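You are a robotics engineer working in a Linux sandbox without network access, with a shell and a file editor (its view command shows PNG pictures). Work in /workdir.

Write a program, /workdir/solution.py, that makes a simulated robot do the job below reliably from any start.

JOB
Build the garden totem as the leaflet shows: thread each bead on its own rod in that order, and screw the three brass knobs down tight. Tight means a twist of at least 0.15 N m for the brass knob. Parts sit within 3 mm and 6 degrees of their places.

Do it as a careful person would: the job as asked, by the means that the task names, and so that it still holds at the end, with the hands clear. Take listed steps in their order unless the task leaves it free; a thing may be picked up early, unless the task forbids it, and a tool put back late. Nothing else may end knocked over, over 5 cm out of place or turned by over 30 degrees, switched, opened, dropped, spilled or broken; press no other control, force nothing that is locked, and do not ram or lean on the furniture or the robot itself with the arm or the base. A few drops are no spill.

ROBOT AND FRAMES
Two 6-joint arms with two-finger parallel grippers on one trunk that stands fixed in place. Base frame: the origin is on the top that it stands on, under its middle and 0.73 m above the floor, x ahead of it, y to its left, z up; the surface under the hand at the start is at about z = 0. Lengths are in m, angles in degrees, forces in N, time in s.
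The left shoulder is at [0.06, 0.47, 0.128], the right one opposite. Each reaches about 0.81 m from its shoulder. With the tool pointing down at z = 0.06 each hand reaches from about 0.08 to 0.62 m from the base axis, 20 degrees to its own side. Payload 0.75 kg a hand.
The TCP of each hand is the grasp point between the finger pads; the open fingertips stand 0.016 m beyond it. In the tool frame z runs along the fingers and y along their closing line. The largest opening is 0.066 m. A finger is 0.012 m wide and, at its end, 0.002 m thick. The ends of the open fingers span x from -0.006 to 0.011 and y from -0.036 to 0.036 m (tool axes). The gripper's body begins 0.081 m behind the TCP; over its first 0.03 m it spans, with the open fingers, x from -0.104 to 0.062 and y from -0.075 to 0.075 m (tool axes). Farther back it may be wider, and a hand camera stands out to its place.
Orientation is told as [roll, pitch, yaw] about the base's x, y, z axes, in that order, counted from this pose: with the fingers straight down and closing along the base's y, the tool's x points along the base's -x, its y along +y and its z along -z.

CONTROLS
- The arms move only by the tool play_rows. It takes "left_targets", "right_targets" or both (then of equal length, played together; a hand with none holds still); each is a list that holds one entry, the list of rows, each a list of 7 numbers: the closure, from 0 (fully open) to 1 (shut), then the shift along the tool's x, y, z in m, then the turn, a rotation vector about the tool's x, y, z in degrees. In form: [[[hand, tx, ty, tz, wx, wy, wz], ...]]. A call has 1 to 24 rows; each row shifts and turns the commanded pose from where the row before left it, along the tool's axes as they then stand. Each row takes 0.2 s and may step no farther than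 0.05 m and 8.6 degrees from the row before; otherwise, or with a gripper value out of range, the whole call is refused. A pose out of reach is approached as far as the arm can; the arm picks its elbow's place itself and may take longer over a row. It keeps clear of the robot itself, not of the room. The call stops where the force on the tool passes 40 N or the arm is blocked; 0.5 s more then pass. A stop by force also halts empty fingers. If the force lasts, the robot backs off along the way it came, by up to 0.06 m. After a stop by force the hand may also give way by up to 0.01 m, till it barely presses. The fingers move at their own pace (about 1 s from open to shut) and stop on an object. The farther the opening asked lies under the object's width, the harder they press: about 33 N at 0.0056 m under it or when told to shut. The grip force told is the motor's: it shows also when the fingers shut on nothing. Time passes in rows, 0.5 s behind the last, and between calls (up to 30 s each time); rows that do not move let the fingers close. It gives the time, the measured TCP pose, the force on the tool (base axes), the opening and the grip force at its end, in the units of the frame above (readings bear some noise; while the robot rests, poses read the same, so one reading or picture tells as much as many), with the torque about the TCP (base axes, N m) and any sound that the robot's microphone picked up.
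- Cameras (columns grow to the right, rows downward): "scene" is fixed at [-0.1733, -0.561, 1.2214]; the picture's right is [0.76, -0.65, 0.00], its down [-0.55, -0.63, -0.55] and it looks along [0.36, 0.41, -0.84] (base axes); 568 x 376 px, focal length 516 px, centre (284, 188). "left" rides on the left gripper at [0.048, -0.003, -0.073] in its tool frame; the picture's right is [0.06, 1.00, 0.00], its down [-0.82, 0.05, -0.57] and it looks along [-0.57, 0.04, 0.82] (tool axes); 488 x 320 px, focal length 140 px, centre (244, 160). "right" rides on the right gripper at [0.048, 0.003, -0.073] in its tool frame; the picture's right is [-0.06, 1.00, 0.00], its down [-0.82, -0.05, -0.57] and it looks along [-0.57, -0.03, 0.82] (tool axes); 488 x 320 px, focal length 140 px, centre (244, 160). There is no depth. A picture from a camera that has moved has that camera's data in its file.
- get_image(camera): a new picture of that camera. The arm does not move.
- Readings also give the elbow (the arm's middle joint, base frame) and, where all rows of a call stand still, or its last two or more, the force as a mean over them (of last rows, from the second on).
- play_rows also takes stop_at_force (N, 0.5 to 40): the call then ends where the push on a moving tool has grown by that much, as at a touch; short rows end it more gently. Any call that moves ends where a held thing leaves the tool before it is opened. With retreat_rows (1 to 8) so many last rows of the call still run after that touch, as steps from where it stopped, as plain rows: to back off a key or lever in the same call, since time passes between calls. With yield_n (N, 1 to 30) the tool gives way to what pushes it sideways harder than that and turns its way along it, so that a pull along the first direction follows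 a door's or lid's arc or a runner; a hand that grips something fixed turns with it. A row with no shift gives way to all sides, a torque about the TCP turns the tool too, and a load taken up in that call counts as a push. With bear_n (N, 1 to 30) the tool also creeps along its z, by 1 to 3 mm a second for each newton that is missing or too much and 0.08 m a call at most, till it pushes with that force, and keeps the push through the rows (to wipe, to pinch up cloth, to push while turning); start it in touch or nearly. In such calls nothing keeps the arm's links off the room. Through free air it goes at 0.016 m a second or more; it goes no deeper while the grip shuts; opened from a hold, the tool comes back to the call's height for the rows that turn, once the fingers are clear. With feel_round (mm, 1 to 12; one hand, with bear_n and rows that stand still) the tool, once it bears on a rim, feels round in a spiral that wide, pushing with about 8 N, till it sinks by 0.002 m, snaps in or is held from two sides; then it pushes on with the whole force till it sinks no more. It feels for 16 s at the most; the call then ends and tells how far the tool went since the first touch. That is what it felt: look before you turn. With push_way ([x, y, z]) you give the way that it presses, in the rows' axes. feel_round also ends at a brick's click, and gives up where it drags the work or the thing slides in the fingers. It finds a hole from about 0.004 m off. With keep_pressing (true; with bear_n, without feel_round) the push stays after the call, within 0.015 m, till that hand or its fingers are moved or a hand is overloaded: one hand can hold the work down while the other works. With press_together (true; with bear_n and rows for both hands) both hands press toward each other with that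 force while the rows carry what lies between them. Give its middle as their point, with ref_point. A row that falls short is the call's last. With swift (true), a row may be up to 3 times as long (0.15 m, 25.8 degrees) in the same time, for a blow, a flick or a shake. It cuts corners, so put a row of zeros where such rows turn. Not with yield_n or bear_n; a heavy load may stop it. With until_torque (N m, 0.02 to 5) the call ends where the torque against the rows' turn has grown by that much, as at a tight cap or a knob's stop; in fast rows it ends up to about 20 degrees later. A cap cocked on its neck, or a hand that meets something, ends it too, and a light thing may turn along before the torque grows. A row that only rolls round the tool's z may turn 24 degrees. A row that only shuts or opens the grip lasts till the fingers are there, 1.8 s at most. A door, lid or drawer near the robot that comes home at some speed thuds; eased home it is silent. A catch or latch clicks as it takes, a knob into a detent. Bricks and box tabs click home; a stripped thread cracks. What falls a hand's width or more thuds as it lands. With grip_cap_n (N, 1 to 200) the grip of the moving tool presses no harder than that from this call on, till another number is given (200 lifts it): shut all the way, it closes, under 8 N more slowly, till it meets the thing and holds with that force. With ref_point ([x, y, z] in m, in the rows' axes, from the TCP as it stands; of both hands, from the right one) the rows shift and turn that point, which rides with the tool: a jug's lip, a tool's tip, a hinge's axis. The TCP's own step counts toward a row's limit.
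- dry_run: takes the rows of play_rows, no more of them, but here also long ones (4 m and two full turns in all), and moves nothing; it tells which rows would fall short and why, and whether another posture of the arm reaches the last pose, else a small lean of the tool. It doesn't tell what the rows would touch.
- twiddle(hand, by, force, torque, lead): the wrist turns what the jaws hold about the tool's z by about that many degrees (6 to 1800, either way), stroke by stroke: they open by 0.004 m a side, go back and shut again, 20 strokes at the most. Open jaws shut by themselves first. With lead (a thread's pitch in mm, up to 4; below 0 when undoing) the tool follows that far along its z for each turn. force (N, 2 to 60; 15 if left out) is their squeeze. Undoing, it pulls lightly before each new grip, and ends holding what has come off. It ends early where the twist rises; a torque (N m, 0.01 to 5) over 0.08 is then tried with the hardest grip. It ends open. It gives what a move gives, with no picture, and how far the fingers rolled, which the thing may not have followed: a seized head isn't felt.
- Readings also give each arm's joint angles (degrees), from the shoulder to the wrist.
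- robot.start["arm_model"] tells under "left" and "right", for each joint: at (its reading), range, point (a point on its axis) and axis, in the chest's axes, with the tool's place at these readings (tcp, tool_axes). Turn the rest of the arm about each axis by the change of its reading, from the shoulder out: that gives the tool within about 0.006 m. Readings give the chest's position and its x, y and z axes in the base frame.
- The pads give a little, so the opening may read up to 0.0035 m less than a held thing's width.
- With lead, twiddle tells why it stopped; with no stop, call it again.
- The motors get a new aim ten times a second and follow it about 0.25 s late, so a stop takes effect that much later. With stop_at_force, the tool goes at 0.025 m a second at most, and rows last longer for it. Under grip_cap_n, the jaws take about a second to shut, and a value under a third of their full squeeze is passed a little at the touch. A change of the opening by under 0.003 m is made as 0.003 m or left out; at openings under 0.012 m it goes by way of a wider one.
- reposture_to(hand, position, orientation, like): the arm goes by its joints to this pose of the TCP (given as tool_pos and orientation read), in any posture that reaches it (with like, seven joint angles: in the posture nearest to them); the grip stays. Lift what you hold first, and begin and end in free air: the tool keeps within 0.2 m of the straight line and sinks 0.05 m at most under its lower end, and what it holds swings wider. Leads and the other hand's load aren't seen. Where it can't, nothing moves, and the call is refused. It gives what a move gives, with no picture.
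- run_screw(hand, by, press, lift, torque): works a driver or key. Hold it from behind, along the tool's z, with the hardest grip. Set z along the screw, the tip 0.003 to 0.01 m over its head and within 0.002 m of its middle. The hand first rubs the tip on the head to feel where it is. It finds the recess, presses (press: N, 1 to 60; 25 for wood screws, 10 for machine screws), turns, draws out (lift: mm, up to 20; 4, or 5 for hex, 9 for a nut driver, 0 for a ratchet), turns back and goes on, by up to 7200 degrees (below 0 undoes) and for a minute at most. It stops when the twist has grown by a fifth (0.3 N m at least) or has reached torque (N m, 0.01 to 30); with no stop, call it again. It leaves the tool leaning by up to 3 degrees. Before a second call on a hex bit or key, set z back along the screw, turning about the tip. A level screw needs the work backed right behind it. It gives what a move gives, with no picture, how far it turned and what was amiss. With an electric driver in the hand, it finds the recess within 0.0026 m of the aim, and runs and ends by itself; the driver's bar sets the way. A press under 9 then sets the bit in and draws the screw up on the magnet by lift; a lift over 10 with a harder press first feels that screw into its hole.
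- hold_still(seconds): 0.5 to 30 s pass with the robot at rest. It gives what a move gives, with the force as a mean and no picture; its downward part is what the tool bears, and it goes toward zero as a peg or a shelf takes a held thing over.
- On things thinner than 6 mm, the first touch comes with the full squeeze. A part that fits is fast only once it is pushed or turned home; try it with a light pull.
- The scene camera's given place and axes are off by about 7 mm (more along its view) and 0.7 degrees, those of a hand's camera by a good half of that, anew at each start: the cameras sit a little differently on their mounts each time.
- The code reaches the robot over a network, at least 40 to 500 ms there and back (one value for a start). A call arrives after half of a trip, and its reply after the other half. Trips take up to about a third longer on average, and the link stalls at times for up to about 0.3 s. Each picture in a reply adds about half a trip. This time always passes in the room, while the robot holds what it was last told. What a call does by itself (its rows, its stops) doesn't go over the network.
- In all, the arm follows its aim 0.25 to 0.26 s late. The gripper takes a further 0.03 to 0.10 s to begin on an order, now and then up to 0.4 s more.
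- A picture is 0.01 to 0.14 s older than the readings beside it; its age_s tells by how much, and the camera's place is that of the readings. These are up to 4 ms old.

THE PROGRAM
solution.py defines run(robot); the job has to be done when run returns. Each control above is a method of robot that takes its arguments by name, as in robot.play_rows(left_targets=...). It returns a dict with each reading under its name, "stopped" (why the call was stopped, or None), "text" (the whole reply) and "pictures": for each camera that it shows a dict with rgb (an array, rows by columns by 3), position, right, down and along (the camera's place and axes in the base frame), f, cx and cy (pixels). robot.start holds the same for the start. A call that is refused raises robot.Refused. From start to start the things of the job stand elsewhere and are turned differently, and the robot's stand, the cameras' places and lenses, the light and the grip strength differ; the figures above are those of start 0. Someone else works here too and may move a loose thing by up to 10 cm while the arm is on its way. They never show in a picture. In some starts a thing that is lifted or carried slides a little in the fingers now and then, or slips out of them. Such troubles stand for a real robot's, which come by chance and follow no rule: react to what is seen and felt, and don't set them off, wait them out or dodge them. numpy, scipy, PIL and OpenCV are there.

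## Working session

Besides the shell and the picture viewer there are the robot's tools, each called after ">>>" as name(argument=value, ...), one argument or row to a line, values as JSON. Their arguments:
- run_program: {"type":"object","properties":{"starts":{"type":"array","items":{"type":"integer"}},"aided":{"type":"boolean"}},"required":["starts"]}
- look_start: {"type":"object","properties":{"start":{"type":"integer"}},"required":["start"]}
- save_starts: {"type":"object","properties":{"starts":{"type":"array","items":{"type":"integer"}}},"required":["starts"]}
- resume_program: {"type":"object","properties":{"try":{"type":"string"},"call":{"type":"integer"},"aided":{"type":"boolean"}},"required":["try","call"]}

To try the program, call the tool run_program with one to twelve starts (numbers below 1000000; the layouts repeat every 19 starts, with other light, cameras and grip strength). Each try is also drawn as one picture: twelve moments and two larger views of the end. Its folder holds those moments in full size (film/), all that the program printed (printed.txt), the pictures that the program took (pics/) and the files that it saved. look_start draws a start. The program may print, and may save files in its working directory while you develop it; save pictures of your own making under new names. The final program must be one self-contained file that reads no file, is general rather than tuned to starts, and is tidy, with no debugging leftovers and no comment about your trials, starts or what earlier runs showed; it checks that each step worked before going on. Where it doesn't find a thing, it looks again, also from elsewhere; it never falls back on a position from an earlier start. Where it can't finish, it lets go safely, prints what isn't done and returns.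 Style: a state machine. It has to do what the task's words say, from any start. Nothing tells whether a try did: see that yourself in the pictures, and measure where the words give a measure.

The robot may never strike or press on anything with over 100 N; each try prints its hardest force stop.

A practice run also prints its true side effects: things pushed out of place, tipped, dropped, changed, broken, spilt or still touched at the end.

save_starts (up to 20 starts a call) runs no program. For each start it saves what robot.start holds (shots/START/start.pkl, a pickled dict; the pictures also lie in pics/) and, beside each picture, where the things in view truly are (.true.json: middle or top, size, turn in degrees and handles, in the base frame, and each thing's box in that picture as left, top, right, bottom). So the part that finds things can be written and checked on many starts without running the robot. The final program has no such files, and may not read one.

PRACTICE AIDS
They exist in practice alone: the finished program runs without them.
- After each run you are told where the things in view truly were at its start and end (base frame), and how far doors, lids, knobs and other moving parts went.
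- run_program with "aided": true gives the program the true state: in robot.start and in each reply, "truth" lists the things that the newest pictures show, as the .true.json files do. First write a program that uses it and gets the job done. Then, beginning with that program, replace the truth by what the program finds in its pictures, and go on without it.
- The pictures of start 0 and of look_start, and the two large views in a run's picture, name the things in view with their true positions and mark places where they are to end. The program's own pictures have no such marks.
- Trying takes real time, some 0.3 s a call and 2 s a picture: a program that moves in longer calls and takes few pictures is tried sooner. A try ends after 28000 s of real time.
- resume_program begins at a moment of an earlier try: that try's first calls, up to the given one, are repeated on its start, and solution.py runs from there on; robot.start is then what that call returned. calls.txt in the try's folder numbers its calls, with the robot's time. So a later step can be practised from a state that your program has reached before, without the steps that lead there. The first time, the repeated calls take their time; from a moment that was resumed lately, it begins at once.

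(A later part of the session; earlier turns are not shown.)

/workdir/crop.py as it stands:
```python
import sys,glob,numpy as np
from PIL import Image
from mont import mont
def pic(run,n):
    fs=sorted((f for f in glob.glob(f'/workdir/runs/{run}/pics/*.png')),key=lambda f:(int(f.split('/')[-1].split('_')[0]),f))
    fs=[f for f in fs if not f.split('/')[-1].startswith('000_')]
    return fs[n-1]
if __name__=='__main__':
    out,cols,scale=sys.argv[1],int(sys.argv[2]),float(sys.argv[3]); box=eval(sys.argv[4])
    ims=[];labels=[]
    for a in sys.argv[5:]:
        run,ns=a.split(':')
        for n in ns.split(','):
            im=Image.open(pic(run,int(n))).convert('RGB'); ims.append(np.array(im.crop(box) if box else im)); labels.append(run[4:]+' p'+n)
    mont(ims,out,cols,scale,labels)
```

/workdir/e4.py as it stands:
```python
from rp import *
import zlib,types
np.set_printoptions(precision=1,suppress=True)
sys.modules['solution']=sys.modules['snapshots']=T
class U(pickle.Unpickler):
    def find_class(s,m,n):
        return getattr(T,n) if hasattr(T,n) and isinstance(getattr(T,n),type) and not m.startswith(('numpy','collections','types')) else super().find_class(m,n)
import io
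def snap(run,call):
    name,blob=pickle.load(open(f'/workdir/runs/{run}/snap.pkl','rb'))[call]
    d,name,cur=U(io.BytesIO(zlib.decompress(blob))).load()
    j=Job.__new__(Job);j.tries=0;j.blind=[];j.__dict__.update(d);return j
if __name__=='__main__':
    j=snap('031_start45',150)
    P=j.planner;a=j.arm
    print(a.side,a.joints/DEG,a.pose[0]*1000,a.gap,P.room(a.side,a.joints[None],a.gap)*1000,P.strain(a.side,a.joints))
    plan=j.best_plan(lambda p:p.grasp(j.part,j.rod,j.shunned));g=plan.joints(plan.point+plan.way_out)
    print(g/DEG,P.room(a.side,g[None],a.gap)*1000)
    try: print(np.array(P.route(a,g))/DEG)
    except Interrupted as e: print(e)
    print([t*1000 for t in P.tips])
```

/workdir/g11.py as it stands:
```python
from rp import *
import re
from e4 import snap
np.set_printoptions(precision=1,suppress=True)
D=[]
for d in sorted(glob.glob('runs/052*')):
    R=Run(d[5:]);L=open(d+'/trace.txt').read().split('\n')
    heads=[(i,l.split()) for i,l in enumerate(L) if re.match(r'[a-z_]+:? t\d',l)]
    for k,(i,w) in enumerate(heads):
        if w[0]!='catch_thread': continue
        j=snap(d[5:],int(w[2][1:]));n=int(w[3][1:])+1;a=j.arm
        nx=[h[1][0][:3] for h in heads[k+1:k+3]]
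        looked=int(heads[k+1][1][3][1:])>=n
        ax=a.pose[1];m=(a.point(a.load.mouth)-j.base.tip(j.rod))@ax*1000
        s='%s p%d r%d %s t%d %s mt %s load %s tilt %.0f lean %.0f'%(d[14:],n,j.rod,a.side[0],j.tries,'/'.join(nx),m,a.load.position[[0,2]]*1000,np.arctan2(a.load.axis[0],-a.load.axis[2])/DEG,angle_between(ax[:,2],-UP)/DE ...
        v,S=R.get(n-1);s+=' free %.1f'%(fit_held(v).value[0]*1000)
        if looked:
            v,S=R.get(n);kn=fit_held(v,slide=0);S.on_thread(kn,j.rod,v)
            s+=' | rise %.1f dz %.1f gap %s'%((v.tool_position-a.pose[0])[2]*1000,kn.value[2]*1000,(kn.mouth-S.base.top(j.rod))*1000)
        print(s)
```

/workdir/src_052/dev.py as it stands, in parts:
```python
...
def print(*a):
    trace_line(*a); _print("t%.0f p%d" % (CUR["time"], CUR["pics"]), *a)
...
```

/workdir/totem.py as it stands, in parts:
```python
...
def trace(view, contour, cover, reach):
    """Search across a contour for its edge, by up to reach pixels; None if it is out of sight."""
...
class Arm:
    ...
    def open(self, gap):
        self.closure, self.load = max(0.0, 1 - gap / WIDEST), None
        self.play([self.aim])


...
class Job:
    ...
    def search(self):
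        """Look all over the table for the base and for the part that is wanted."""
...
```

```bash
cd /workdir; cat > h3.py <<'EOF'
import glob,re,numpy as np
rows=[]
def vec(l): return [float(x) for x in re.search(r'\[(.*?)\]',l).group(1).split()]
for f in sorted(glob.glob('runs/0[45]*_start*/trace.txt')):
    L=open(f).read().split('\n'); B=[];
    for l in L:
        if re.match(r'^[a-z_]+ t\d',l): B.append([l])
        elif B: B[-1].append(l)
    for i,b in enumerate(B):
        if b[0].startswith('thread') and 'knob' not in b[0]:
            mv=[vec(l) for l in b if l.strip().startswith('move')]; fd=[vec(l) for l in b if 'feel_down' in l]
            nxt=B[i+1] if i+1<len(B) else ['']
            rel=[vec(l) for l in nxt if l.strip().startswith('move')] if nxt[0].startswith('release') else None
            ver=B[i+2] if rel and i+2<len(B) else []
            ok=any('topmost' in l and 'None' not in l for l in ver)
            sl=re.findall(r'slant (\d+)',' '.join(B[i-1]))
            rows.append((f.split('/')[1],b[0].split()[1],' '.join(b[0].split()[5:]),sl[-1:] ,mv[-1] if mv else None,fd,rel and rel[0],ok))
print(len(rows))
for r in rows:
    if r[5] or not r[7] or (r[6] and (r[6][2]>6 or np.hypot(*r[6][:2])>4.5)) or (r[4] and np.hypot(*r[4][:2])>4): print(*r)
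EOF
python h3.py | cut -c1-170
```

```text
428
041_start46 t933 rod 2 green barrel #1 ['0'] [-1.1, -1.1, 10.7] [] None False
041_start46 t953 rod 2 green barrel #2 ['0'] [0.8, 0.2, 12.9] [] None False
041_start46 t968 rod 2 green barrel #3 ['0'] [-0.3, 0.2, 11.7] [] None False
041_start46 t983 rod 2 green barrel #4 ['0'] [0.5, 0.3, 12.2] [] None False
041_start46 t1138 rod 2 green barrel #6 ['0'] [-1.8, 0.6, 10.0] [] None False
041_start46 t1160 rod 2 green barrel #7 ['0'] [0.2, 0.2, 12.8] [] None False
041_start46 t1183 rod 2 green barrel #8 ['0'] [1.2, 0.4, 12.7] [] None False
041_start46 t1206 rod 2 green barrel #9 ['0'] [0.5, -1.0, 12.2] [] None False
043_start46 t933 rod 2 green barrel #1 ['0'] [-0.3, -0.4, 11.5] [[-1.4, -1.6, -57.4]] [-1.7, -1.2, 10.8] True
044_start46 t933 rod 2 green barrel #1 ['0'] [-1.1, -0.5, 11.2] [[-2.5, -1.0, -57.3]] [-1.8, -1.0, 10.6] True
051_start57 t495 rod 2 blue tapered #1 ['21'] [-0.4, -0.2, 10.5] [[0.2, -0.4, -12.7]] [0.1, -0.7, 11.7] True
051_start63 t130 rod 0 green disc #1 ['8'] [-0.1, 0.3, 10.9] [[0.5, 1.5, -77.6]] [0.6, 0.1, 13.8] True
051_start63 t959 rod 1 brown disc #1 ['13'] [-0.6, 0.9, 5.8] [[1.0, 1.4, -54.2]] [0.8, 0.4, -2.0] True
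051_start63 t1082 rod 1 blue round #1 ['7'] [-0.1, 0.8, 8.4] [[1.1, 1.9, -39.6]] [1.0, 0.3, 1.0] True
051_start66 t349 rod 0 white round #1 ['21'] [0.2, 0.6, 6.0] [[0.5, 0.9, -82.9]] [-0.0, 0.7, 19.9] True
051_start66 t607 rod 2 blue tapered #1 ['2'] [-1.5, 1.2, 5.5] [[-1.7, 1.7, -75.3]] [-1.5, 1.5, 3.7] True
051_start66 t853 rod 1 brown disc #1 ['7'] [-0.9, 0.2, 8.7] [[-0.7, 1.0, -55.1]] [-0.3, 1.5, 11.0] True
051_start67 t530 rod 2 white disc #1 ['22'] [-1.7, 1.0, 9.5] [[-1.0, 0.2, -72.6]] [-1.0, 0.1, 3.4] True
051_start67 t896 rod 1 white tapered #1 ['0'] [-1.4, -0.4, 6.8] [[-1.8, -0.8, -77.9]] [-1.5, -0.3, 12.4] True
051_start67 t962 rod 2 green barrel #1 ['0'] [-1.1, 0.6, 7.3] [[-0.9, 1.8, -58.1]] [3.5, 0.5, -1.8] True
051_start67 t1199 rod 1 brown disc #4 ['14'] [-1.3, -0.0, 5.1] [[-1.2, -0.2, -54.4]] [3.5, -0.1, 2.9] True
051_start67 t1329 rod 1 blue round #1 ['6'] [0.1, -0.1, -0.1] [] [-0.1, 0.0, 7.0] True
051_start68 t291 rod 0 green disc #1 ['7'] [-0.5, 1.1, 11.6] [[-0.5, 1.3, -66.6]] [0.5, 0.9, 1.3] True
051_start68 t453 rod 0 white round #1 ['35'] [-0.3, 4.3, 10.8] [[0.6, -0.4, -10.9]] [1.7, 3.5, 8.0] True
051_start68 t752 rod 2 blue tapered #1 ['21'] [1.1, -1.0, 11.3] [[1.4, -1.9, -12.3]] [1.0, -1.3, 16.1] True
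051_start68 t812 rod 0 blue disc #1 ['7'] [0.3, -1.6, 8.4] [[-2.4, -0.5, -52.1]] [1.2, -4.0, -2.9] True
051_start68 t1233 rod 1 blue round #1 ['7'] [-0.9, -0.5, 9.9] [[1.4, 2.2, -38.2]] [1.2, 1.9, -2.9] True
051_start69 t236 rod 2 brown round #1 ['7'] [2.4, 0.2, 6.7] [[2.8, -0.1, -83.2]] [0.7, -0.2, 15.7] True
051_start69 t468 rod 2 white disc #1 ['7'] [1.2, -0.4, 10.6] [[2.1, -1.6, -76.9]] [1.9, -0.6, 11.7] True
051_start69 t546 rod 0 brown tapered #1 ['35'] [-0.0, 0.3, 13.7] [[-2.0, -2.9, -47.8]] [-0.8, -1.1, -3.3] True
051_start69 t760 rod 1 white tapered #1 ['14'] [1.4, 1.6, 6.9] [[1.7, 0.3, -76.7]] [1.7, 0.1, 5.3] True
051_start69 t836 rod 2 green barrel #1 ['0'] [0.2, -0.7, 9.2] [[0.4, -0.7, -57.6]] [0.7, -1.0, 9.2] True
051_start69 t1007 rod 2 yellow tapered #1 ['7'] [1.2, -0.3, 9.6] [[2.3, -1.6, -33.0]] [1.9, -0.8, 13.6] True
051_start71 t243 rod 2 brown round #1 ['7'] [-1.8, 0.4, 7.8] [[-2.6, -1.7, -72.8]] [-2.1, -1.1, 9.6] True
051_start71 t493 rod 2 white disc #1 ['7'] [-1.7, 0.0, 10.7] [[-2.3, -0.6, -84.4]] [-1.5, -0.8, 10.4] True
051_start71 t576 rod 0 brown tapered #1 ['36'] [0.4, -0.5, 3.7] [] [0.1, -0.7, 9.5] True
051_start71 t623 rod 1 green round #1 ['21'] [-0.1, -0.8, 9.4] [[1.5, 1.7, -73.3]] [1.3, 0.6, 9.2] True
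051_start71 t689 rod 2 blue tapered #1 ['2'] [0.5, -0.9, 11.0] [[-1.4, 2.3, -72.0]] [-1.3, 1.8, 2.0] True
051_start72 t618 rod 0 brown tapered #1 ['3'] [-0.8, 2.4, 7.9] [[-0.2, 2.4, -72.2]] [-1.0, 0.7, 1.4] True
051_start72 t676 rod 1 green round #1 ['0'] [-0.2, 0.6, 8.7] [[0.5, 2.7, -19.0]] [0.3, 1.7, 9.7] True
051_start72 t958 rod 0 yellow barrel #1 ['21'] [0.0, -0.7, 9.7] [[1.2, -1.3, -35.6]] [0.6, -1.1, 13.8] True
051_start72 t1025 rod 1 brown disc #1 ['1'] [0.7, -0.4, 5.2] [[2.5, 0.8, -55.1]] [0.5, -0.7, 3.7] True
051_start73 t235 rod 2 brown round #1 ['28'] [-0.5, 0.1, 10.0] [[-0.7, 1.0, -73.4]] [-0.5, 0.8, 7.1] True
051_start73 t394 rod 2 white disc #1 ['21'] [1.1, 0.1, 11.6] [[-0.1, 1.3, -70.5]] [-0.0, 1.4, 1.8] True
051_start73 t493 rod 1 green round #1 ['7'] [0.6, -1.0, 6.2] [[0.4, -0.6, -87.3]] [0.7, -0.1, 9.3] True
051_start73 t828 rod 2 yellow tapered #1 ['21'] [-0.6, 0.2, 12.2] [[-1.1, 2.0, -30.2]] [-1.3, 1.5, 10.6] True
051_start75 t146 rod 0 green disc #1 ['14'] [-1.0, 0.6, 11.4] [[-2.5, 0.8, -68.0]] [-1.4, 0.2, -0.2] True
051_start75 t211 rod 1 blue barrel #1 ['1'] [-1.2, -0.4, 8.1] [[-1.5, -1.1, -80.2]] [-1.0, -0.8, 11.0] True
051_start75 t376 rod 1 yellow disc #1 ['7'] [-1.7, 1.1, 6.2] [[-1.4, 0.8, -87.1]] [-1.7, 1.0, 10.7] True
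051_start75 t560 rod 1 green round #1 ['7'] [-0.5, 0.4, 10.2] [[-0.2, 1.3, -84.6]] [0.2, 1.5, 10.1] True
051_start75 t771 rod 1 white tapered #2 ['0'] [-1.4, 0.3, 12.3] [[-1.2, -1.5, -57.8]] [-0.8, -0.9, 1.7] True
051_start75 t845 rod 2 green barrel #1 ['21'] [-0.2, 1.9, 6.7] [[-0.4, 2.5, -61.5]] [-1.0, 2.0, 1.0] True
051_start75 t997 rod 1 brown disc #1 ['7'] [-1.3, 1.8, 9.3] [[-1.2, 2.0, -54.8]] [-1.3, 2.2, 5.7] True
051_start75 t1200 rod 1 blue round #3 ['7'] [-0.7, -1.1, 9.6] [[-1.6, 2.6, -39.8]] [-1.9, 1.6, 2.9] True
052_start76 t347 rod 2 white disc #1 ['0'] [-1.6, 0.1, 7.5] [[-2.0, -0.9, -73.1]] [-1.5, -1.5, 4.7] True
052_start76 t458 rod 1 green round #1 ['7'] [1.0, -0.0, 11.8] [[-0.8, 1.6, -9.9]] [-2.8, 0.7, 12.4] True
052_start76 t516 rod 2 blue tapered #1 ['21'] [-1.4, -1.1, 6.3] [[-1.6, 0.7, -78.1]] [-3.1, 1.6, 12.4] True
052_start76 t680 rod 2 green barrel #1 ['21'] [-1.7, 1.2, 7.7] [[-0.5, 4.0, -58.1]] [-0.5, 1.9, 2.8] True
052_start76 t884 rod 2 yellow tapered #1 ['3'] [-1.2, 0.6, 7.3] [[3.2, -3.8, -33.2]] [2.1, -2.0, -3.3] True
052_start77 t271 rod 0 white round #1 ['14'] [-0.8, -0.9, 9.8] [[0.2, -0.1, -71.0]] [-0.1, 1.5, 1.1] True
052_start77 t327 rod 1 yellow disc #1 ['7'] [-0.4, 0.7, 7.3] [[1.4, 1.8, -81.5]] [0.5, 0.9, 12.5] True
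052_start77 t654 rod 1 white tapered #1 ['0'] [0.1, -0.2, 7.2] [[2.1, -0.7, -75.9]] [0.1, -1.1, 4.5] True
052_start77 t730 rod 2 green barrel #1 ['7'] [-0.9, 1.4, 9.5] [[-1.9, 9.2, -58.5]] [-4.2, 8.9, -2.2] True
052_start77 t845 rod 1 brown disc #1 ['7'] [0.2, 1.5, 7.0] [[1.6, 3.4, -49.1]] [1.3, 2.1, 3.7] True
052_start77 t927 rod 2 yellow tapered #2 ['14'] [-0.8, -0.8, 6.3] [[-0.7, 1.0, -31.9]] [-1.0, 0.7, 8.4] True
052_start78 t298 rod 1 yellow disc #1 ['0'] [0.7, 1.1, 7.5] [[2.6, 0.4, -83.9]] [0.9, 0.6, 6.2] True
052_start78 t696 rod 0 yellow barrel #1 ['0'] [-0.0, 0.0, 6.4] [[-2.4, 3.7, -36.4]] [-1.3, 1.4, 6.0] True
052_start79 t165 rod 1 blue barrel #1 ['0'] [-0.2, 0.5, 11.3] [[0.7, -0.3, -71.9]] [0.6, -0.4, 9.9] True
052_start79 t368 rod 1 yellow disc #1 ['7'] [-1.2, -1.2, 10.2] [[-1.4, -1.0, -78.9]] [-0.2, -0.3, 10.8] True
052_start79 t547 rod 0 brown tapered #1 ['21'] [-0.4, 0.4, 13.7] [[-2.0, 0.1, -70.8]] [-1.5, -0.1, 4.8] True
052_start79 t1111 rod 2 yellow tapered #4 ['7'] [0.1, -0.0, 7.5] [[1.1, -0.2, -32.5]] [1.2, -4.2, 4.4] False
052_start79 t1384 rod 1 blue round #1 ['7'] [-0.1, -0.3, 9.0] [[0.2, 1.6, -37.4]] [0.0, 0.1, 1.2] True
052_start80 t540 rod 2 blue tapered #1 ['14'] [-0.7, -0.3, 7.4] [[0.0, -0.2, -76.7]] [0.2, -1.5, 8.8] True
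052_start80 t1055 rod 2 yellow tapered #4 ['0'] [-1.6, -0.1, 7.8] [[-0.1, -3.0, -32.8]] [-0.5, -1.8, -2.5] True
052_start80 t1188 rod 1 blue round #3 ['0'] [-0.4, 1.3, 9.0] [[0.5, 2.9, -38.2]] [-0.2, 1.6, 8.5] True
052_start81 t252 rod 0 white round #1 ['14'] [-0.4, -0.7, 9.5] [[-0.5, -1.4, -78.7]] [-0.9, -0.8, 14.6] True
052_start81 t308 rod 1 yellow disc #1 ['7'] [1.2, -1.3, 11.8] [[-2.0, -2.2, -81.8]] [-1.9, -0.6, 7.5] True
052_start81 t505 rod 0 brown tapered #2 ['14'] [-1.0, -0.7, 9.5] [[0.5, 0.3, -75.8]] [-0.0, 0.1, 13.8] True
052_start81 t683 rod 1 white tapered #1 ['0'] [-0.0, 0.3, 5.7] [[0.5, -1.1, -75.7]] [-0.8, -0.6, 0.9] True
052_start81 t742 rod 2 green barrel #1 ['0'] [-0.1, -0.2, 7.2] [[-0.7, -1.6, -58.2]] [-1.5, -1.8, 5.3] True
052_start82 t127 rod 0 green disc #1 ['7'] [0.5, 0.9, 5.7] [[0.7, 1.7, -83.6]] [1.3, 0.2, 13.2] True
052_start82 t328 rod 1 yellow disc #1 ['0'] [-1.0, 1.4, 9.5] [[-1.6, 1.1, -88.1]] [-1.0, 1.3, 3.8] True
052_start82 t496 rod 1 green round #1 ['0'] [-0.7, 0.3, 9.7] [[-2.0, 0.7, -82.2]] [-0.9, 0.9, 2.7] True
052_start83 t732 rod 0 blue disc #1 ['1'] [0.4, -0.8, 10.3] [[0.5, -0.9, -51.4]] [1.1, -1.7, 10.0] True
052_start84 t561 rod 0 brown tapered #1 ['35'] [0.6, 1.3, 14.1] [[-2.6, -3.1, -58.1]] [-1.8, -1.9, 6.0] True
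052_start85 t368 rod 2 white disc #1 ['14'] [0.6, 1.1, 10.9] [[1.0, 1.8, -83.3]] [0.7, 1.0, 8.9] True
052_start85 t534 rod 2 blue tapered #1 ['2'] [1.0, 1.4, 8.4] [[1.9, 2.4, -71.6]] [0.9, 1.2, 1.0] True
052_start85 t769 rod 1 brown disc #1 ['7'] [0.3, 0.3, 10.0] [[1.8, 1.8, -55.0]] [1.7, 1.0, 11.3] True
052_start85 t912 rod 2 yellow tapered #3 ['15'] [0.7, -1.3, 10.3] [[1.0, -1.1, -9.3]] [0.9, -0.5, 16.5] True
052_start87 t604 rod 0 brown tapered #1 ['34'] [0.5, 3.4, 6.3] [[0.7, 6.7, -10.3]] [1.6, 6.8, 14.6] False
052_start87 t852 rod 2 blue tapered #1 ['21'] [0.2, -0.5, 17.5] [[0.3, -0.6, -4.5]] None False
```

```bash
cd /workdir; for s in 84 86 76 80; do echo == $s; cut -c1-200 runs/053_start$s/printed.txt | sed 's/^t[0-9]* p[0-9]* //' | head -16; done; python g11.py 2>/dev/null | cut -c1-170 | head -70
```

```text
== 84
S0 r1 l off (-0.6 -2.1 -0.0) at (0.2 0.4 3.3) rolled (0.3 0.2 4.0) rise 0.2 5.9 CAUGHT dz 1.2 p26 31s
S1 r1 l off (-1.0 2.0 -0.1) at (-0.9 0.6 4.4) rolled (-0.2 1.1 5.3) rise 0.3 6.5 CAUGHT dz 0.5 p28 33s
S2 r1 l off (2.1 -0.8 0.0) at (1.4 -2.1 0.9) wob (-1.6 -1.0 2.3) rolled (-0.6 -0.5 2.4) rise 12.8 free dz -0.3 p30 42s
S3 r1 l off (-2.0 -0.8 0.0) at (-0.9 0.1 4.2) wob (-0.7 0.3 5.7) rolled (0.1 0.9 8.0) rise 0.3 6.9 CAUGHT dz -1.8 p32 48s
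    ! 360.3 [] stopped in row 4 (left hand): it sank and bears again, or is held from two sides; the commanded pose is now th
S4 r1 l off (0.9 2.0 -0.0) at (1.5 2.4 1.1) feel1 (-1.0 0.6 5.3) rolled (-0.3 0.6 7.8) rise 0.3 6.0 CAUGHT dz -1.8 p34 44s
S0 r1 l off (2.1 0.5 0.0) at (2.0 1.0 0.9) rolled (1.3 3.0 1.5) rise 13.0 free dz 0.0 p36 24s
S1 r1 l off (-1.3 -1.8 -0.0) at (-1.2 0.3 4.2) rolled (-0.5 0.9 5.2) rise 1.4 7.6 CAUGHT dz 0.8 p38 30s
S2 r1 l off (-0.3 2.2 -0.0) at (-1.6 0.8 4.6) wob (-1.4 0.9 5.8) rolled (-0.5 1.2 7.3) rise 0.9 6.5 CAUGHT dz -2.1 p40 42s
S3 r1 l off (1.7 -1.4 0.0) at (0.9 -0.9 -0.2) wob (-1.7 0.9 4.6) rolled (-2.7 -2.0 6.7) rise 0.4 6.9 CAUGHT dz -2.0 p42 44s
    ! 570.3 [] stopped in row 4 (left hand): it sank and bears again, or is held from two sides; the commanded pose is now th
S4 r1 l off (-2.1 -0.7 -0.0) at (-0.9 -0.7 1.1) feel1 (0.0 -0.4 3.8) rolled (0.0 -0.5 6.3) rise 0.5 5.2 CAUGHT dz 0.0 p44 41s
S0 r0 l off (-1.8 1.3 -0.0) at (-0.6 0.5 4.7) rolled (-0.1 0.7 5.8) rise 9.8 17.8 free dz 1.1 p47 31s
S1 r0 l off (2.2 0.3 0.0) at (2.3 0.2 8.2) rolled (1.4 -0.7 10.8) rise 8.7 16.9 free dz -7.0 p63 29s
S2 r0 l off (-1.4 -1.7 0.0) at (-2.8 -3.7 11.6) wob (-2.2 -1.7 16.7) rolled (-0.3 -0.4 17.2) rise 13.3 free dz -8.6 p65 35s
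S3 r0 l off (-0.1 2.2 -0.0) at (-0.6 0.7 4.8) wob (0.1 0.9 7.6) rolled (0.4 0.6 8.2) rise 9.0 17.1 free dz -2.6 p73 39s
== 86
S0 r1 l off (-0.6 -2.1 0.0) at (-0.5 0.7 1.7) rolled (0.2 0.4 3.2) rise 0.2 2.6 CAUGHT dz 0.2 p26 31s
S1 r1 l off (-1.0 2.0 -0.1) at (-0.1 1.8 1.6) rolled (0.4 2.8 2.3) rise -0.2 2.5 CAUGHT dz 0.3 p28 30s
S2 r1 l off (2.1 -0.7 0.0) at (0.1 0.8 2.0) wob (-0.2 1.2 1.6) rolled (0.2 0.8 2.6) rise 0.2 1.0 CAUGHT dz 0.2 p30 41s
S3 r1 l off (-2.0 -0.8 -0.0) at (-1.9 1.1 -1.3) wob (-1.0 5.4 2.5) rolled (-0.1 5.8 4.3) rise 0.3 2.1 CAUGHT dz -0.5 p32 40s
S4 r1 l off (0.9 2.0 -0.0) at (-0.7 1.9 2.3) feel0 (0.5 -4.5 -1.5) rolled (6.0 -0.5 -1.1) rise 10.7 18.3 free dz -2.4 p34 45s
S0 r1 l off (2.1 0.5 -0.0) at (-0.1 0.9 1.2) rolled (1.7 2.7 -2.9) rise 11.2 free dz -0.1 p36 20s
S1 r1 l off (-1.3 -1.8 0.0) at (-0.8 0.8 2.7) rolled (0.1 1.3 3.3) rise 0.2 3.0 CAUGHT dz 0.8 p38 31s
S2 r1 l off (-0.3 2.2 -0.0) at (-1.4 1.1 3.1) wob (-1.4 2.5 1.9) rolled (-0.4 2.4 3.5) rise 0.2 2.4 CAUGHT dz 0.8 p40 42s
S3 r1 l off (1.7 -1.4 -0.0) at (1.6 -1.2 -1.0) wob (-0.6 0.6 4.2) rolled (0.2 1.0 6.2) rise 0.4 3.1 CAUGHT dz -2.2 p42 38s
S4 r1 l off (-2.2 -0.1 0.0) at (-1.5 1.0 0.7) feel0 (-0.3 1.0 0.5) rolled (0.1 1.9 4.2) rise 0.2 3.6 CAUGHT dz -0.7 p44 46s
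S0 r0 l off (-1.8 1.3 -0.0) at (0.9 1.9 2.3) rolled (0.6 1.3 4.6) rise 10.1 9.3 CAUGHT dz -0.7 p52 28s
S1 r0 l off (2.2 0.3 0.0) at (4.5 -0.1 4.8) rolled (1.6 -3.1 14.0) rise 10.8 17.9 free dz -12.5 p54 26s
S2 r0 l off (-1.4 -1.7 -0.0) at (-0.6 -0.1 4.7) wob (1.3 0.5 8.9) rolled (1.6 3.0 11.0) rise 14.3 free dz -7.6 p82 33s
S3 r0 l off (-0.1 2.2 -0.0) at (0.9 1.5 2.9) wob (-0.8 2.9 4.3) rolled (-1.1 1.5 5.1) rise 9.5 18.3 free dz -0.8 p95 38s
END t984 c444 p96 cpu52 set() [0, 0, 0] grip 32.1
== 76
S0 r1 l off (-0.6 -2.1 0.0) at (-1.7 -1.3 -2.5) rolled (-2.7 -0.5 -3.5) rise 11.6 free dz -0.0 p31 22s
S1 r1 l off (-1.0 2.0 -0.0) at (0.1 4.1 0.0) rolled (-1.6 4.3 1.7) rise -0.3 5.3 CAUGHT dz 0.3 p33 30s
    ! 249.0 [] stopped in row 22 (left hand): the held thing left the tool; the commanded pose is now the measured one
put_down: stopped in row 22 (left hand): the held thing left the tool; the commanded pose is now the measured one
S2 r1 l off (2.2 0.4 0.1) at (3.0 -0.9 -4.5) wob (3.2 -0.8 -4.3) rolled (1.0 -2.7 -2.7) rise 7.6 7.6 CAUGHT dz 2.7 p70 40s
    ! 493.9 ['heard: thud'] None
    ! 497.2 [] stopped in row 9 (left hand): the held thing left the tool; the commanded pose is now the measured one
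search: stopped in row 9 (left hand): the held thing left the tool; the commanded pose is now the measured one
S3 r1 l off (-0.9 -2.0 0.0) at (1.5 -2.3 -7.4) wob (-3.7 -3.0 -7.8) rolled (-0.5 -3.2 -6.6) rise 13.6 free dz -9.6 p106 36s
S4 r1 l off (-0.8 2.1 -0.1) at (1.7 -1.1 -5.0) feel0 (-2.2 -1.6 -6.1) rolled (-3.9 -3.2 -4.6) rise 14.9 free dz -10.3 p114 42s
S0 r1 l off (1.2 1.8 -0.0) at (4.8 0.8 7.0) rolled (1.5 4.3 11.7) rise 12.9 free dz -6.7 p127 25s
END t989 c460 p128 cpu65 set() [0, 0, 0] grip 33.0
== 80
    ! 176.8 ['heard: thud'] stopped in row 24 (right hand): the held thing left the tool; the commanded pose is now the measured one
aim: stopped in row 24 (right hand): the held thing left the tool; the commanded pose is now the measured one
    ! 912.0 [] stopped in row 8 (right hand): the held thing left the tool; the commanded pose is now the measured one
grasp: stopped in row 8 (right hand): the held thing left the tool; the commanded pose is now the measured one
END t983 c453 p123 cpu105 set() [0, 0, 0] grip 17.0
76 p94 r0 r t1 reg/rec mt [ 0.9 -1.9  3.6] load [-0.9  7.1] tilt 1 lean 2 free -1.5 | rise -0.2 dz 1.5 gap [ 3.  -1.   4.8]
76 p109 r0 r t1 rec/ins mt [ 0.1 -1.   3.3] load [-1.3  9.2] tilt 1 lean 1 free -1.4 | rise 3.9 dz -2.9 gap [ 2.6 -3.3 13.5]
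76 p112 r0 r t2 rec/ins mt [0.2 0.9 2.4] load [-1.3  6.3] tilt 1 lean 2 free -0.3 | rise 6.4 dz 0.0 gap [ 2. -4. 14.]
76 p115 r0 r t3 reg/rec mt [ 1.  -3.5  6.4] load [-1.3  6.3] tilt 1 lean 1 free -0.3 | rise 2.5 dz 3.6 gap [-3.6  3.3  2.5]
76 p144 r2 l t1 reg/scr mt [0.8 1.6 3.2] load [-1.1  7.3] tilt 0 lean 0 free -0.3
77 p95 r0 l t1 reg/scr mt [1.6 1.8 3. ] load [-0.1  3.8] tilt 0 lean 1 free -1.9
77 p113 r2 l t1 reg/scr mt [1.2 1.2 4.8] load [-0.8  7. ] tilt 0 lean 0 free -0.3
77 p147 r1 l t1 reg/scr mt [0.5 1.5 4.4] load [-0.9  8.2] tilt 0 lean 0 free -0.6
78 p90 r0 l t1 rec/ins mt [ 1.1 -0.5  1.7] load [1.1 6.8] tilt -0 lean 2 free 0.7 | rise 11.1 dz -0.0 gap [ 1.3 -2.5 19.5]
78 p93 r0 l t2 rec/ins mt [ 1.8 -0.8  1.8] load [1.1 6.7] tilt -0 lean 1 free 0.7 | rise 12.1 dz 0.0 gap [ 2.2 -3.7 20.2]
78 p96 r0 l t3 reg/scr mt [-2.1  0.3  5.2] load [1.1 6.7] tilt -0 lean 1 free 1.5
78 p114 r2 r t1 reg/scr mt [1.6 0.9 3.9] load [-0.6  7.2] tilt 0 lean 2 free -0.7 | rise 2.6 dz 1.0 gap [ 5.6 -5.9  7.7]
78 p133 r1 r t1 reg/scr mt [-0.  -0.   0.5] load [-1.4  7.3] tilt 0 lean 2 free -1.4
79 p183 r0 l t1 reg/scr mt [0.5 0.3 5. ] load [-0.3  6.4] tilt -0 lean 0 free -0.5 | rise 5.4 dz 0.9 gap [-4.2  1.9  9.5]
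79 p209 r2 r t1 rec/ins mt [ 0.  -1.1  2.3] load [-0.4 11.1] tilt -0 lean 0 free 0.2 | rise 12.8 dz -0.1 gap [ 1.4  1.6 20.6]
79 p212 r2 r t2 rec/ins mt [-2.6 -0.3  4.9] load [-0.4 11.1] tilt -0 lean 0 free 0.1 | rise 15.1 dz -0.2 gap [-1.7  0.4 20.5]
79 p215 r2 r t3 rec/ins mt [ 2.6  1.5 -0.3] load [-0.4 10.8] tilt -0 lean 0 free -0.2 | rise 8.2 dz 0.2 gap [ 3.2 -1.  18.3]
79 p223 r2 r t1 reg/scr mt [-1.4  0.1  4.8] load [-1.1  6.6] tilt 1 lean 1 free 0.4 | rise -3.4 dz -2.6 gap [-0.4  0.7  4.4]
79 p256 r1 l t1 rec/ins mt [-0.   0.3  3.3] load [1.2 6.4] tilt -1 lean 4 free -0.5 | rise 12.7 dz 0.6 gap [ 1.   3.8 18.9]
79 p259 r1 l t2 reg/scr mt [0.7 1.  6.1] load [1.2 6.6] tilt -1 lean 3 free -0.1
80 p148 r0 r t1 reg/scr mt [ 0.1 -2.1  5.7] load [-0.1  7.4] tilt 0 lean 1 free -1.7 | rise 6.5 dz -0.4 gap [ 2.2 -1.8 11.3]
80 p168 r2 l t1 reg/scr mt [-0.7  0.1  2.8] load [1.3 4.9] tilt -0 lean 1 free 0.4
80 p191 r1 r t1 rec/ins mt [0.8 0.9 0.6] load [0.3 6.5] tilt 0 lean 2 free -2.3 | rise 10.1 dz -0.0 gap [ 1.1  0.2 19.5]
80 p194 r1 r t2 rec/ins mt [-0.5  0.2  0.8] load [0.3 6.7] tilt 0 lean 2 free -2.3 | rise 12.2 dz -0.1 gap [-0.1 -1.6 21.5]
80 p197 r1 r t3 rec/ins mt [1.8 0.8 1.3] load [0.3 6.7] tilt 0 lean 2 free -2.3 | rise 11.9 dz 0.2 gap [ 2.2 -2.7 20.4]
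80 p205 r1 r t1 rec/ins mt [ 0.3 -0.5  2.5] load [-1.2  7.6] tilt 1 lean 2 free -2.1 | rise 12.7 dz -0.1 gap [ 3.1 -1.5 20.2]
80 p213 r1 r t1 rec/ins mt [0.7 0.5 0.9] load [0.5 7.2] tilt -0 lean 2 free -1.4 | rise 13.4 dz 0.1 gap [ 1.5 -2.5 22.3]
80 p227 r1 r t1 rec/ins mt [-1.  -0.8  5.4] load [-2.8  9.6] tilt 0 lean 1 free -2.6 | rise 14.0 dz -0.1 gap [ 1.5 -3.8 18.8]
80 p230 r1 r t2 rec/ins mt [1.6 0.6 3.4] load [-2.8  9.5] tilt 0 lean 2 free 0.2 | rise 12.4 dz -0.0 gap [ 4.9 -4.6 19. ]
81 p105 r0 l t1 reg/scr mt [-0.   1.2  3.4] load [-0.7  6.7] tilt 0 lean 1 free -0.8
81 p125 r2 l t1 reg/scr mt [0.3 1.1 5.1] load [-0.1  9.1] tilt 0 lean 1 free -0.3 | rise 6.8 dz 1.1 gap [ 3.9  5.7 10.6]
81 p144 r1 l t1 reg/scr mt [0.3 1.4 4.3] load [-0.3  6.4] tilt 0 lean 1 free -0.3
82 p107 r0 r t1 rec/exa mt [ 1.5 -1.9  4.3] load [-2.8 17.4] tilt 0 lean 2 free -0.2
82 p117 r0 r t1 reg/scr mt [ 2.6 -0.4 -8. ] load [-2.9 17.5] tilt -0 lean 4 free -0.5
82 p142 r2 l t1 reg/scr mt [-1.1  0.   6.7] load [-0.4  6.8] tilt 0 lean 1 free 0.8 | rise 3.0 dz 1.4 gap [1.2 1.4 4.9]
82 p173 r1 l t1 rec/ins mt [-1.4  0.3  5.1] load [0.7 7.2] tilt 0 lean 0 free 0.6 | rise 13.1 dz 0.2 gap [ 0.9 -1.  17.8]
82 p176 r1 l t2 rec/ins mt [0.6 1.4 3.4] load [0.7 6.9] tilt 0 lean 1 free 0.5 | rise 10.4 dz 0.3 gap [-2.  -2.1 16.7]
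82 p179 r1 l t3 rec/ins mt [ 0.3 -1.   3.1] load [0.7 6.8] tilt 0 lean 0 free 0.4 | rise 9.7 dz 0.3 gap [ 1.6 -0.4 16.3]
82 p187 r1 l t1 reg/scr mt [-1.3  0.6  6.9] load [0.2 7.4] tilt 0 lean 1 free 0.9
83 p128 r0 l t1 rec/ins mt [ 1.9 -1.3  0.6] load [-0.3  5.6] tilt 0 lean 1 free -0.6 | rise 10.7 dz 0.1 gap [ 2.4 -1.5 20. ]
83 p131 r0 l t2 rec/ins mt [ 2.8 -2.1  1.7] load [-0.3  5.6] tilt 0 lean 1 free -0.7 | rise 11.4 dz -0.1 gap [ 1.5 -2.8 19.9]
83 p134 r0 l t3 rec/ins mt [-0.4 -1.5  1. ] load [-0.3  5.3] tilt 0 lean 1 free -0.6 | rise 9.0 dz 0.0 gap [ 2.6  0.3 18.1]
83 p142 r0 l t1 rec/ins mt [-1.4 -2.7  1.1] load [-0.4  7.7] tilt 0 lean 1 free -0.3 | rise 11.6 dz 0.1 gap [ 5.5  3.  20.4]
83 p145 r0 l t2 reg/scr mt [0.5 1.4 5.4] load [-0.4  7.7] tilt 0 lean 1 free -0.1
83 p163 r2 r t1 reg/rec mt [5.5 1.1 8.5] load [-0.5  6.9] tilt 0 lean 1 free -0.3 | rise 10.8 dz 2.5 gap [ 4.4  0.5 10. ]
83 p232 r1 r t1 reg/scr mt [-1.1 -0.8  2. ] load [1.3 5.5] tilt -0 lean 2 free -0.7
84 p108 r0 l t1 reg/scr mt [0.5 0.2 5.6] load [0.3 6.1] tilt -0 lean 1 free -0.4 | rise 6.1 dz -0.0 gap [-2.5  1.6 10.5]
84 p124 r2 r t1 rec/ins mt [-0.7  0.5  3.8] load [-0.1  7.6] tilt 0 lean 0 free 0.4 | rise 12.1 dz 0.0 gap [ 0.5 -0.4 18.3]
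84 p127 r2 r t2 rec/ins mt [ 1.2 -0.3  2.9] load [-0.1  7.7] tilt 0 lean 1 free 0.4 | rise 12.5 dz 0.8 gap [ 0.8 -0.3 18.8]
84 p130 r2 r t3 reg/scr mt [-1.7  0.5  4.7] load [-0.1  8.5] tilt 0 lean 0 free 0.4
84 p144 r1 l t1 rec/ins mt [-0.9  0.3  5.5] load [-1.9  8.1] tilt 0 lean 2 free 0.9 | rise 13.6 dz -0.0 gap [-3.7  2.1 18.1]
84 p147 r1 l t2 rec/ins mt [-0.3 -0.5  4.7] load [-1.9  7.9] tilt 0 lean 1 free 0.9 | rise 13.0 dz -0.7 gap [-2.1  2.2 19. ]
84 p150 r1 l t3 reg/scr mt [-1.4 -0.7  5.1] load [-1.9  7.9] tilt 0 lean 1 free 1.7
85 p114 r0 l t1 reg/scr mt [ 1.3 -0.5  8.5] load [0.8 8.8] tilt -0 lean 1 free 0.7 | rise 4.2 dz -4.6 gap [-0.3 -1.2 10.3]
85 p161 r2 r t1 rec/ins mt [ 0.4 -0.7  2.2] load [-0.1  8.3] tilt 0 lean 2 free -0.4 | rise 8.7 dz 0.5 gap [ 0.4 -0.9 16.1]
85 p164 r2 r t2 reg/scr mt [ 1.  -1.2  4.9] load [-0.1  8.8] tilt 0 lean 1 free -0.1
85 p202 r1 l t1 reg/scr mt [-1.5  0.6  3.8] load [-1.6  7. ] tilt 0 lean 2 free 0.1
86 p112 r0 l t1 reg/scr mt [0.7 1.7 4. ] load [0.9 4. ] tilt -0 lean 1 free -0.8 | rise 7.4 dz 1.1 gap [-0.5  0.9 12.3]
86 p183 r1 l t1 rec/ins mt [-0.4  0.2  3.9] load [0.6 6.4] tilt -0 lean 0 free 0.7 | rise 11.0 dz 0.4 gap [ 3.9  1.2 16.7]
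86 p186 r1 l t2 rec/ins mt [-1.5 -0.3  3.4] load [0.6 6.3] tilt -0 lean 1 free 0.5 | rise 12.2 dz 0.3 gap [ 3.8  3.8 18.5]
86 p189 r1 l t3 rec/ins mt [1.4 2.  2.3] load [0.6 6.4] tilt -0 lean 0 free 0.8 | rise 12.6 dz 0.3 gap [-0.5  0.6 20. ]
86 p202 r1 l t1 reg/scr mt [-0.5  0.   3.1] load [-0.5  5.8] tilt 0 lean 1 free 0.6
87 p155 r2 l t1 reg/scr mt [ 0.8 -0.9  9. ] load [-0.2  7.1] tilt 0 lean 0 free 0.2 | rise 5.6 dz -0.3 gap [-4.4  0.9  6.9]
87 p190 r1 l t1 reg/scr mt [ 0.3  0.2 -1.6] load [-0.7  1.4] tilt 0 lean 2 free 1.0
```

```bash
cd /workdir; awk '/ p16[2-9] | p17[0-2] /{f=1} / p173 /{f=0} f' runs/052_start83/trace.txt | cut -c1-140 | head -60; python crop.py o.png 4 2 "(130,60,360,280)" 052_start83:163,164,165,166,167,168,169,170; grep -n "^TRAVEL\|^THREAD\|^PITCH\|TRAVEL =\|THREAD" src/p1_geometry.py; sed -n 20,75p src/p1_geometry.py
```

```text
thread t1592 c723 p162 cpu62 rod 2 brass knob #2
     move [1.1 1.1 1.2]
     centre [-1.2 0.2 6.6]
     move [5.4 1.8 1.6]
catch_thread t1614 c732 p162 cpu62 rod 2 brass knob #2
     move [ 4.1 -0.2 0.9]
     on_thread True 0.79 [ 4.4 0.5 10. ]
     move [0. 0.1 0.2]
regrip t1627 c737 p163 cpu62 rod 2 brass knob #2
     topmost 0.23 None
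regrip: the knob does not show on its rod
recover t1630 c739 p164 cpu62 rod 2 brass knob #2
verify t1634 c741 p164 cpu62 rod 2 brass knob #3
     follow_base True 0.51 [0.5 1. 0.3] [ 0.1  0.1 -0.4]
     topmost 0.51 None
     follow_base True 0.21 [-0.1 -1.6 0.3] [-0.6 -0.1  0. ]
     topmost 0.41 [0.5 1. 3.1]
regrip t1651 c748 p166 cpu63 rod 2 brass knob #3
     topmost 0.23 None
regrip: the knob does not show on its rod
recover t1654 c750 p167 cpu63 rod 2 brass knob #3
verify t1657 c752 p167 cpu63 rod 2 brass knob #4
     follow_base True 0.45 [0.2 1.5 0.7] [-0.  -0.  -0.1]
     topmost 0.45 None
     follow_base True 0.20 [-0.8 -0.8 -0.2] [-0.6 -0.1  0.8]
     topmost 0.43 [0.7 1.2 3.2]
regrip t1674 c759 p169 cpu64 rod 2 brass knob #4
     topmost 0.22 None
regrip: the knob does not show on its rod
recover t1676 c761 p170 cpu64 rod 2 brass knob #4
verify t1679 c763 p170 cpu64 rod 2 brass knob #5
     follow_base True 0.45 [1. 0.4 0.3] [-0.1 -0.  -0.9]
     topmost 0.45 None
     follow_base True 0.25 [-1. -0.3 -0.1] [-0.6 -0.   0.9]
     topmost 0.42 [0.8 1.1 3.3]
regrip t1696 c770 p172 cpu65 rod 2 brass knob #5
     topmost 0.26 [ 4.2 -1.4 3.2]
     move [ 1.7 -0.6 1.5]
     centre [-0.4 -0.  1.6]
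regrip: the knob is not in the hand as it should be
38:THREAD = 0.010                                # a rod's length above its last bead
39:TRAVEL, PITCH = 0.0065, 0.001                 # how far a knob screws down in all, and in a turn
# The kit
# ---------------------------------------------------------------------------------------------

# The leaflet's rods from left to right as seen from the label, each from the bottom up.
LEAFLET = (
    ("green disc", "white round", "brown tapered", "blue disc", "yellow barrel"),
    ("blue barrel", "yellow disc", "green round", "white tapered", "brown disc", "blue round"),
    ("brown round", "white disc", "blue tapered", "green barrel", "yellow tapered"),
)
RODS = range(len(LEAFLET))
KNOB = "brass knob"
BEADS = [kind for stack in LEAFLET for kind in stack]

BOARD_SIZE = np.array([0.28, 0.76, 0.012])
BASE_SIZE = np.array([0.0886, 0.2288, 0.0295])    # the label lies along the base's -x edge
SHEET_SIZE, SHEET_LEAN = np.array([0.297, 0.42, 0]), 30 * DEG
ROD_PLACES = (0.08, 0.0, -0.08)               # along the base's y
ROD_RADIUS = 0.0028
THREAD = 0.010                                # a rod's length above its last bead
TRAVEL, PITCH = 0.0065, 0.001                 # how far a knob screws down in all, and in a turn


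def circle(radius, height, count=32):
    angle = np.arange(count) * 2 * np.pi / count
    return np.stack([radius * np.cos(angle), radius * np.sin(angle), np.full(count, height)], 1)


class Shape:
    """A convex solid of revolution about z, given by (radius, height) corners in millimetres.

    The last corner is the rim of its flat face; hole is the rim of the hole in that face.
    """

    def __init__(self, corners, hole, symmetric=True):
        corners = np.array(corners) / 1000
        self.symmetric, self.face, self.hole = symmetric, corners[-1], np.array(hole) / 1000
        self.corners = np.r_[corners, corners * [1, -1]] if symmetric else corners
        self.points = np.concatenate([circle(*corner) for corner in self.corners])
        self.radius, self.half = self.corners.max(0)

    def extent(self, cosine):
        """How far the solid reaches in a direction that has this cosine to its axis."""
        return (self.corners @ [np.sqrt(np.maximum(0.0, 1 - cosine ** 2)), cosine]).max(0)


SHAPES = {
    "disc": Shape([(26, 3.8), (12.1, 8.5)], (3.45, 6.5)),
    "round": Shape([(17.3, 5), (9.2, 14)], (3.45, 12)),
    "tapered": Shape([(21.5, 3.1), (9.1, 11.4)], (3.45, 9.4)),
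    "barrel": Shape([(15, 5), (13.6, 13)], (3.45, 11)),
    "knob": Shape([(2, 11), (5.5, 10.1), (9, 7.9), (11.4, 5.2), (12.5, 2.5), (12.4, -11)],
                  (4.2, -11), symmetric=False),
}


def shape_of(kind):
```

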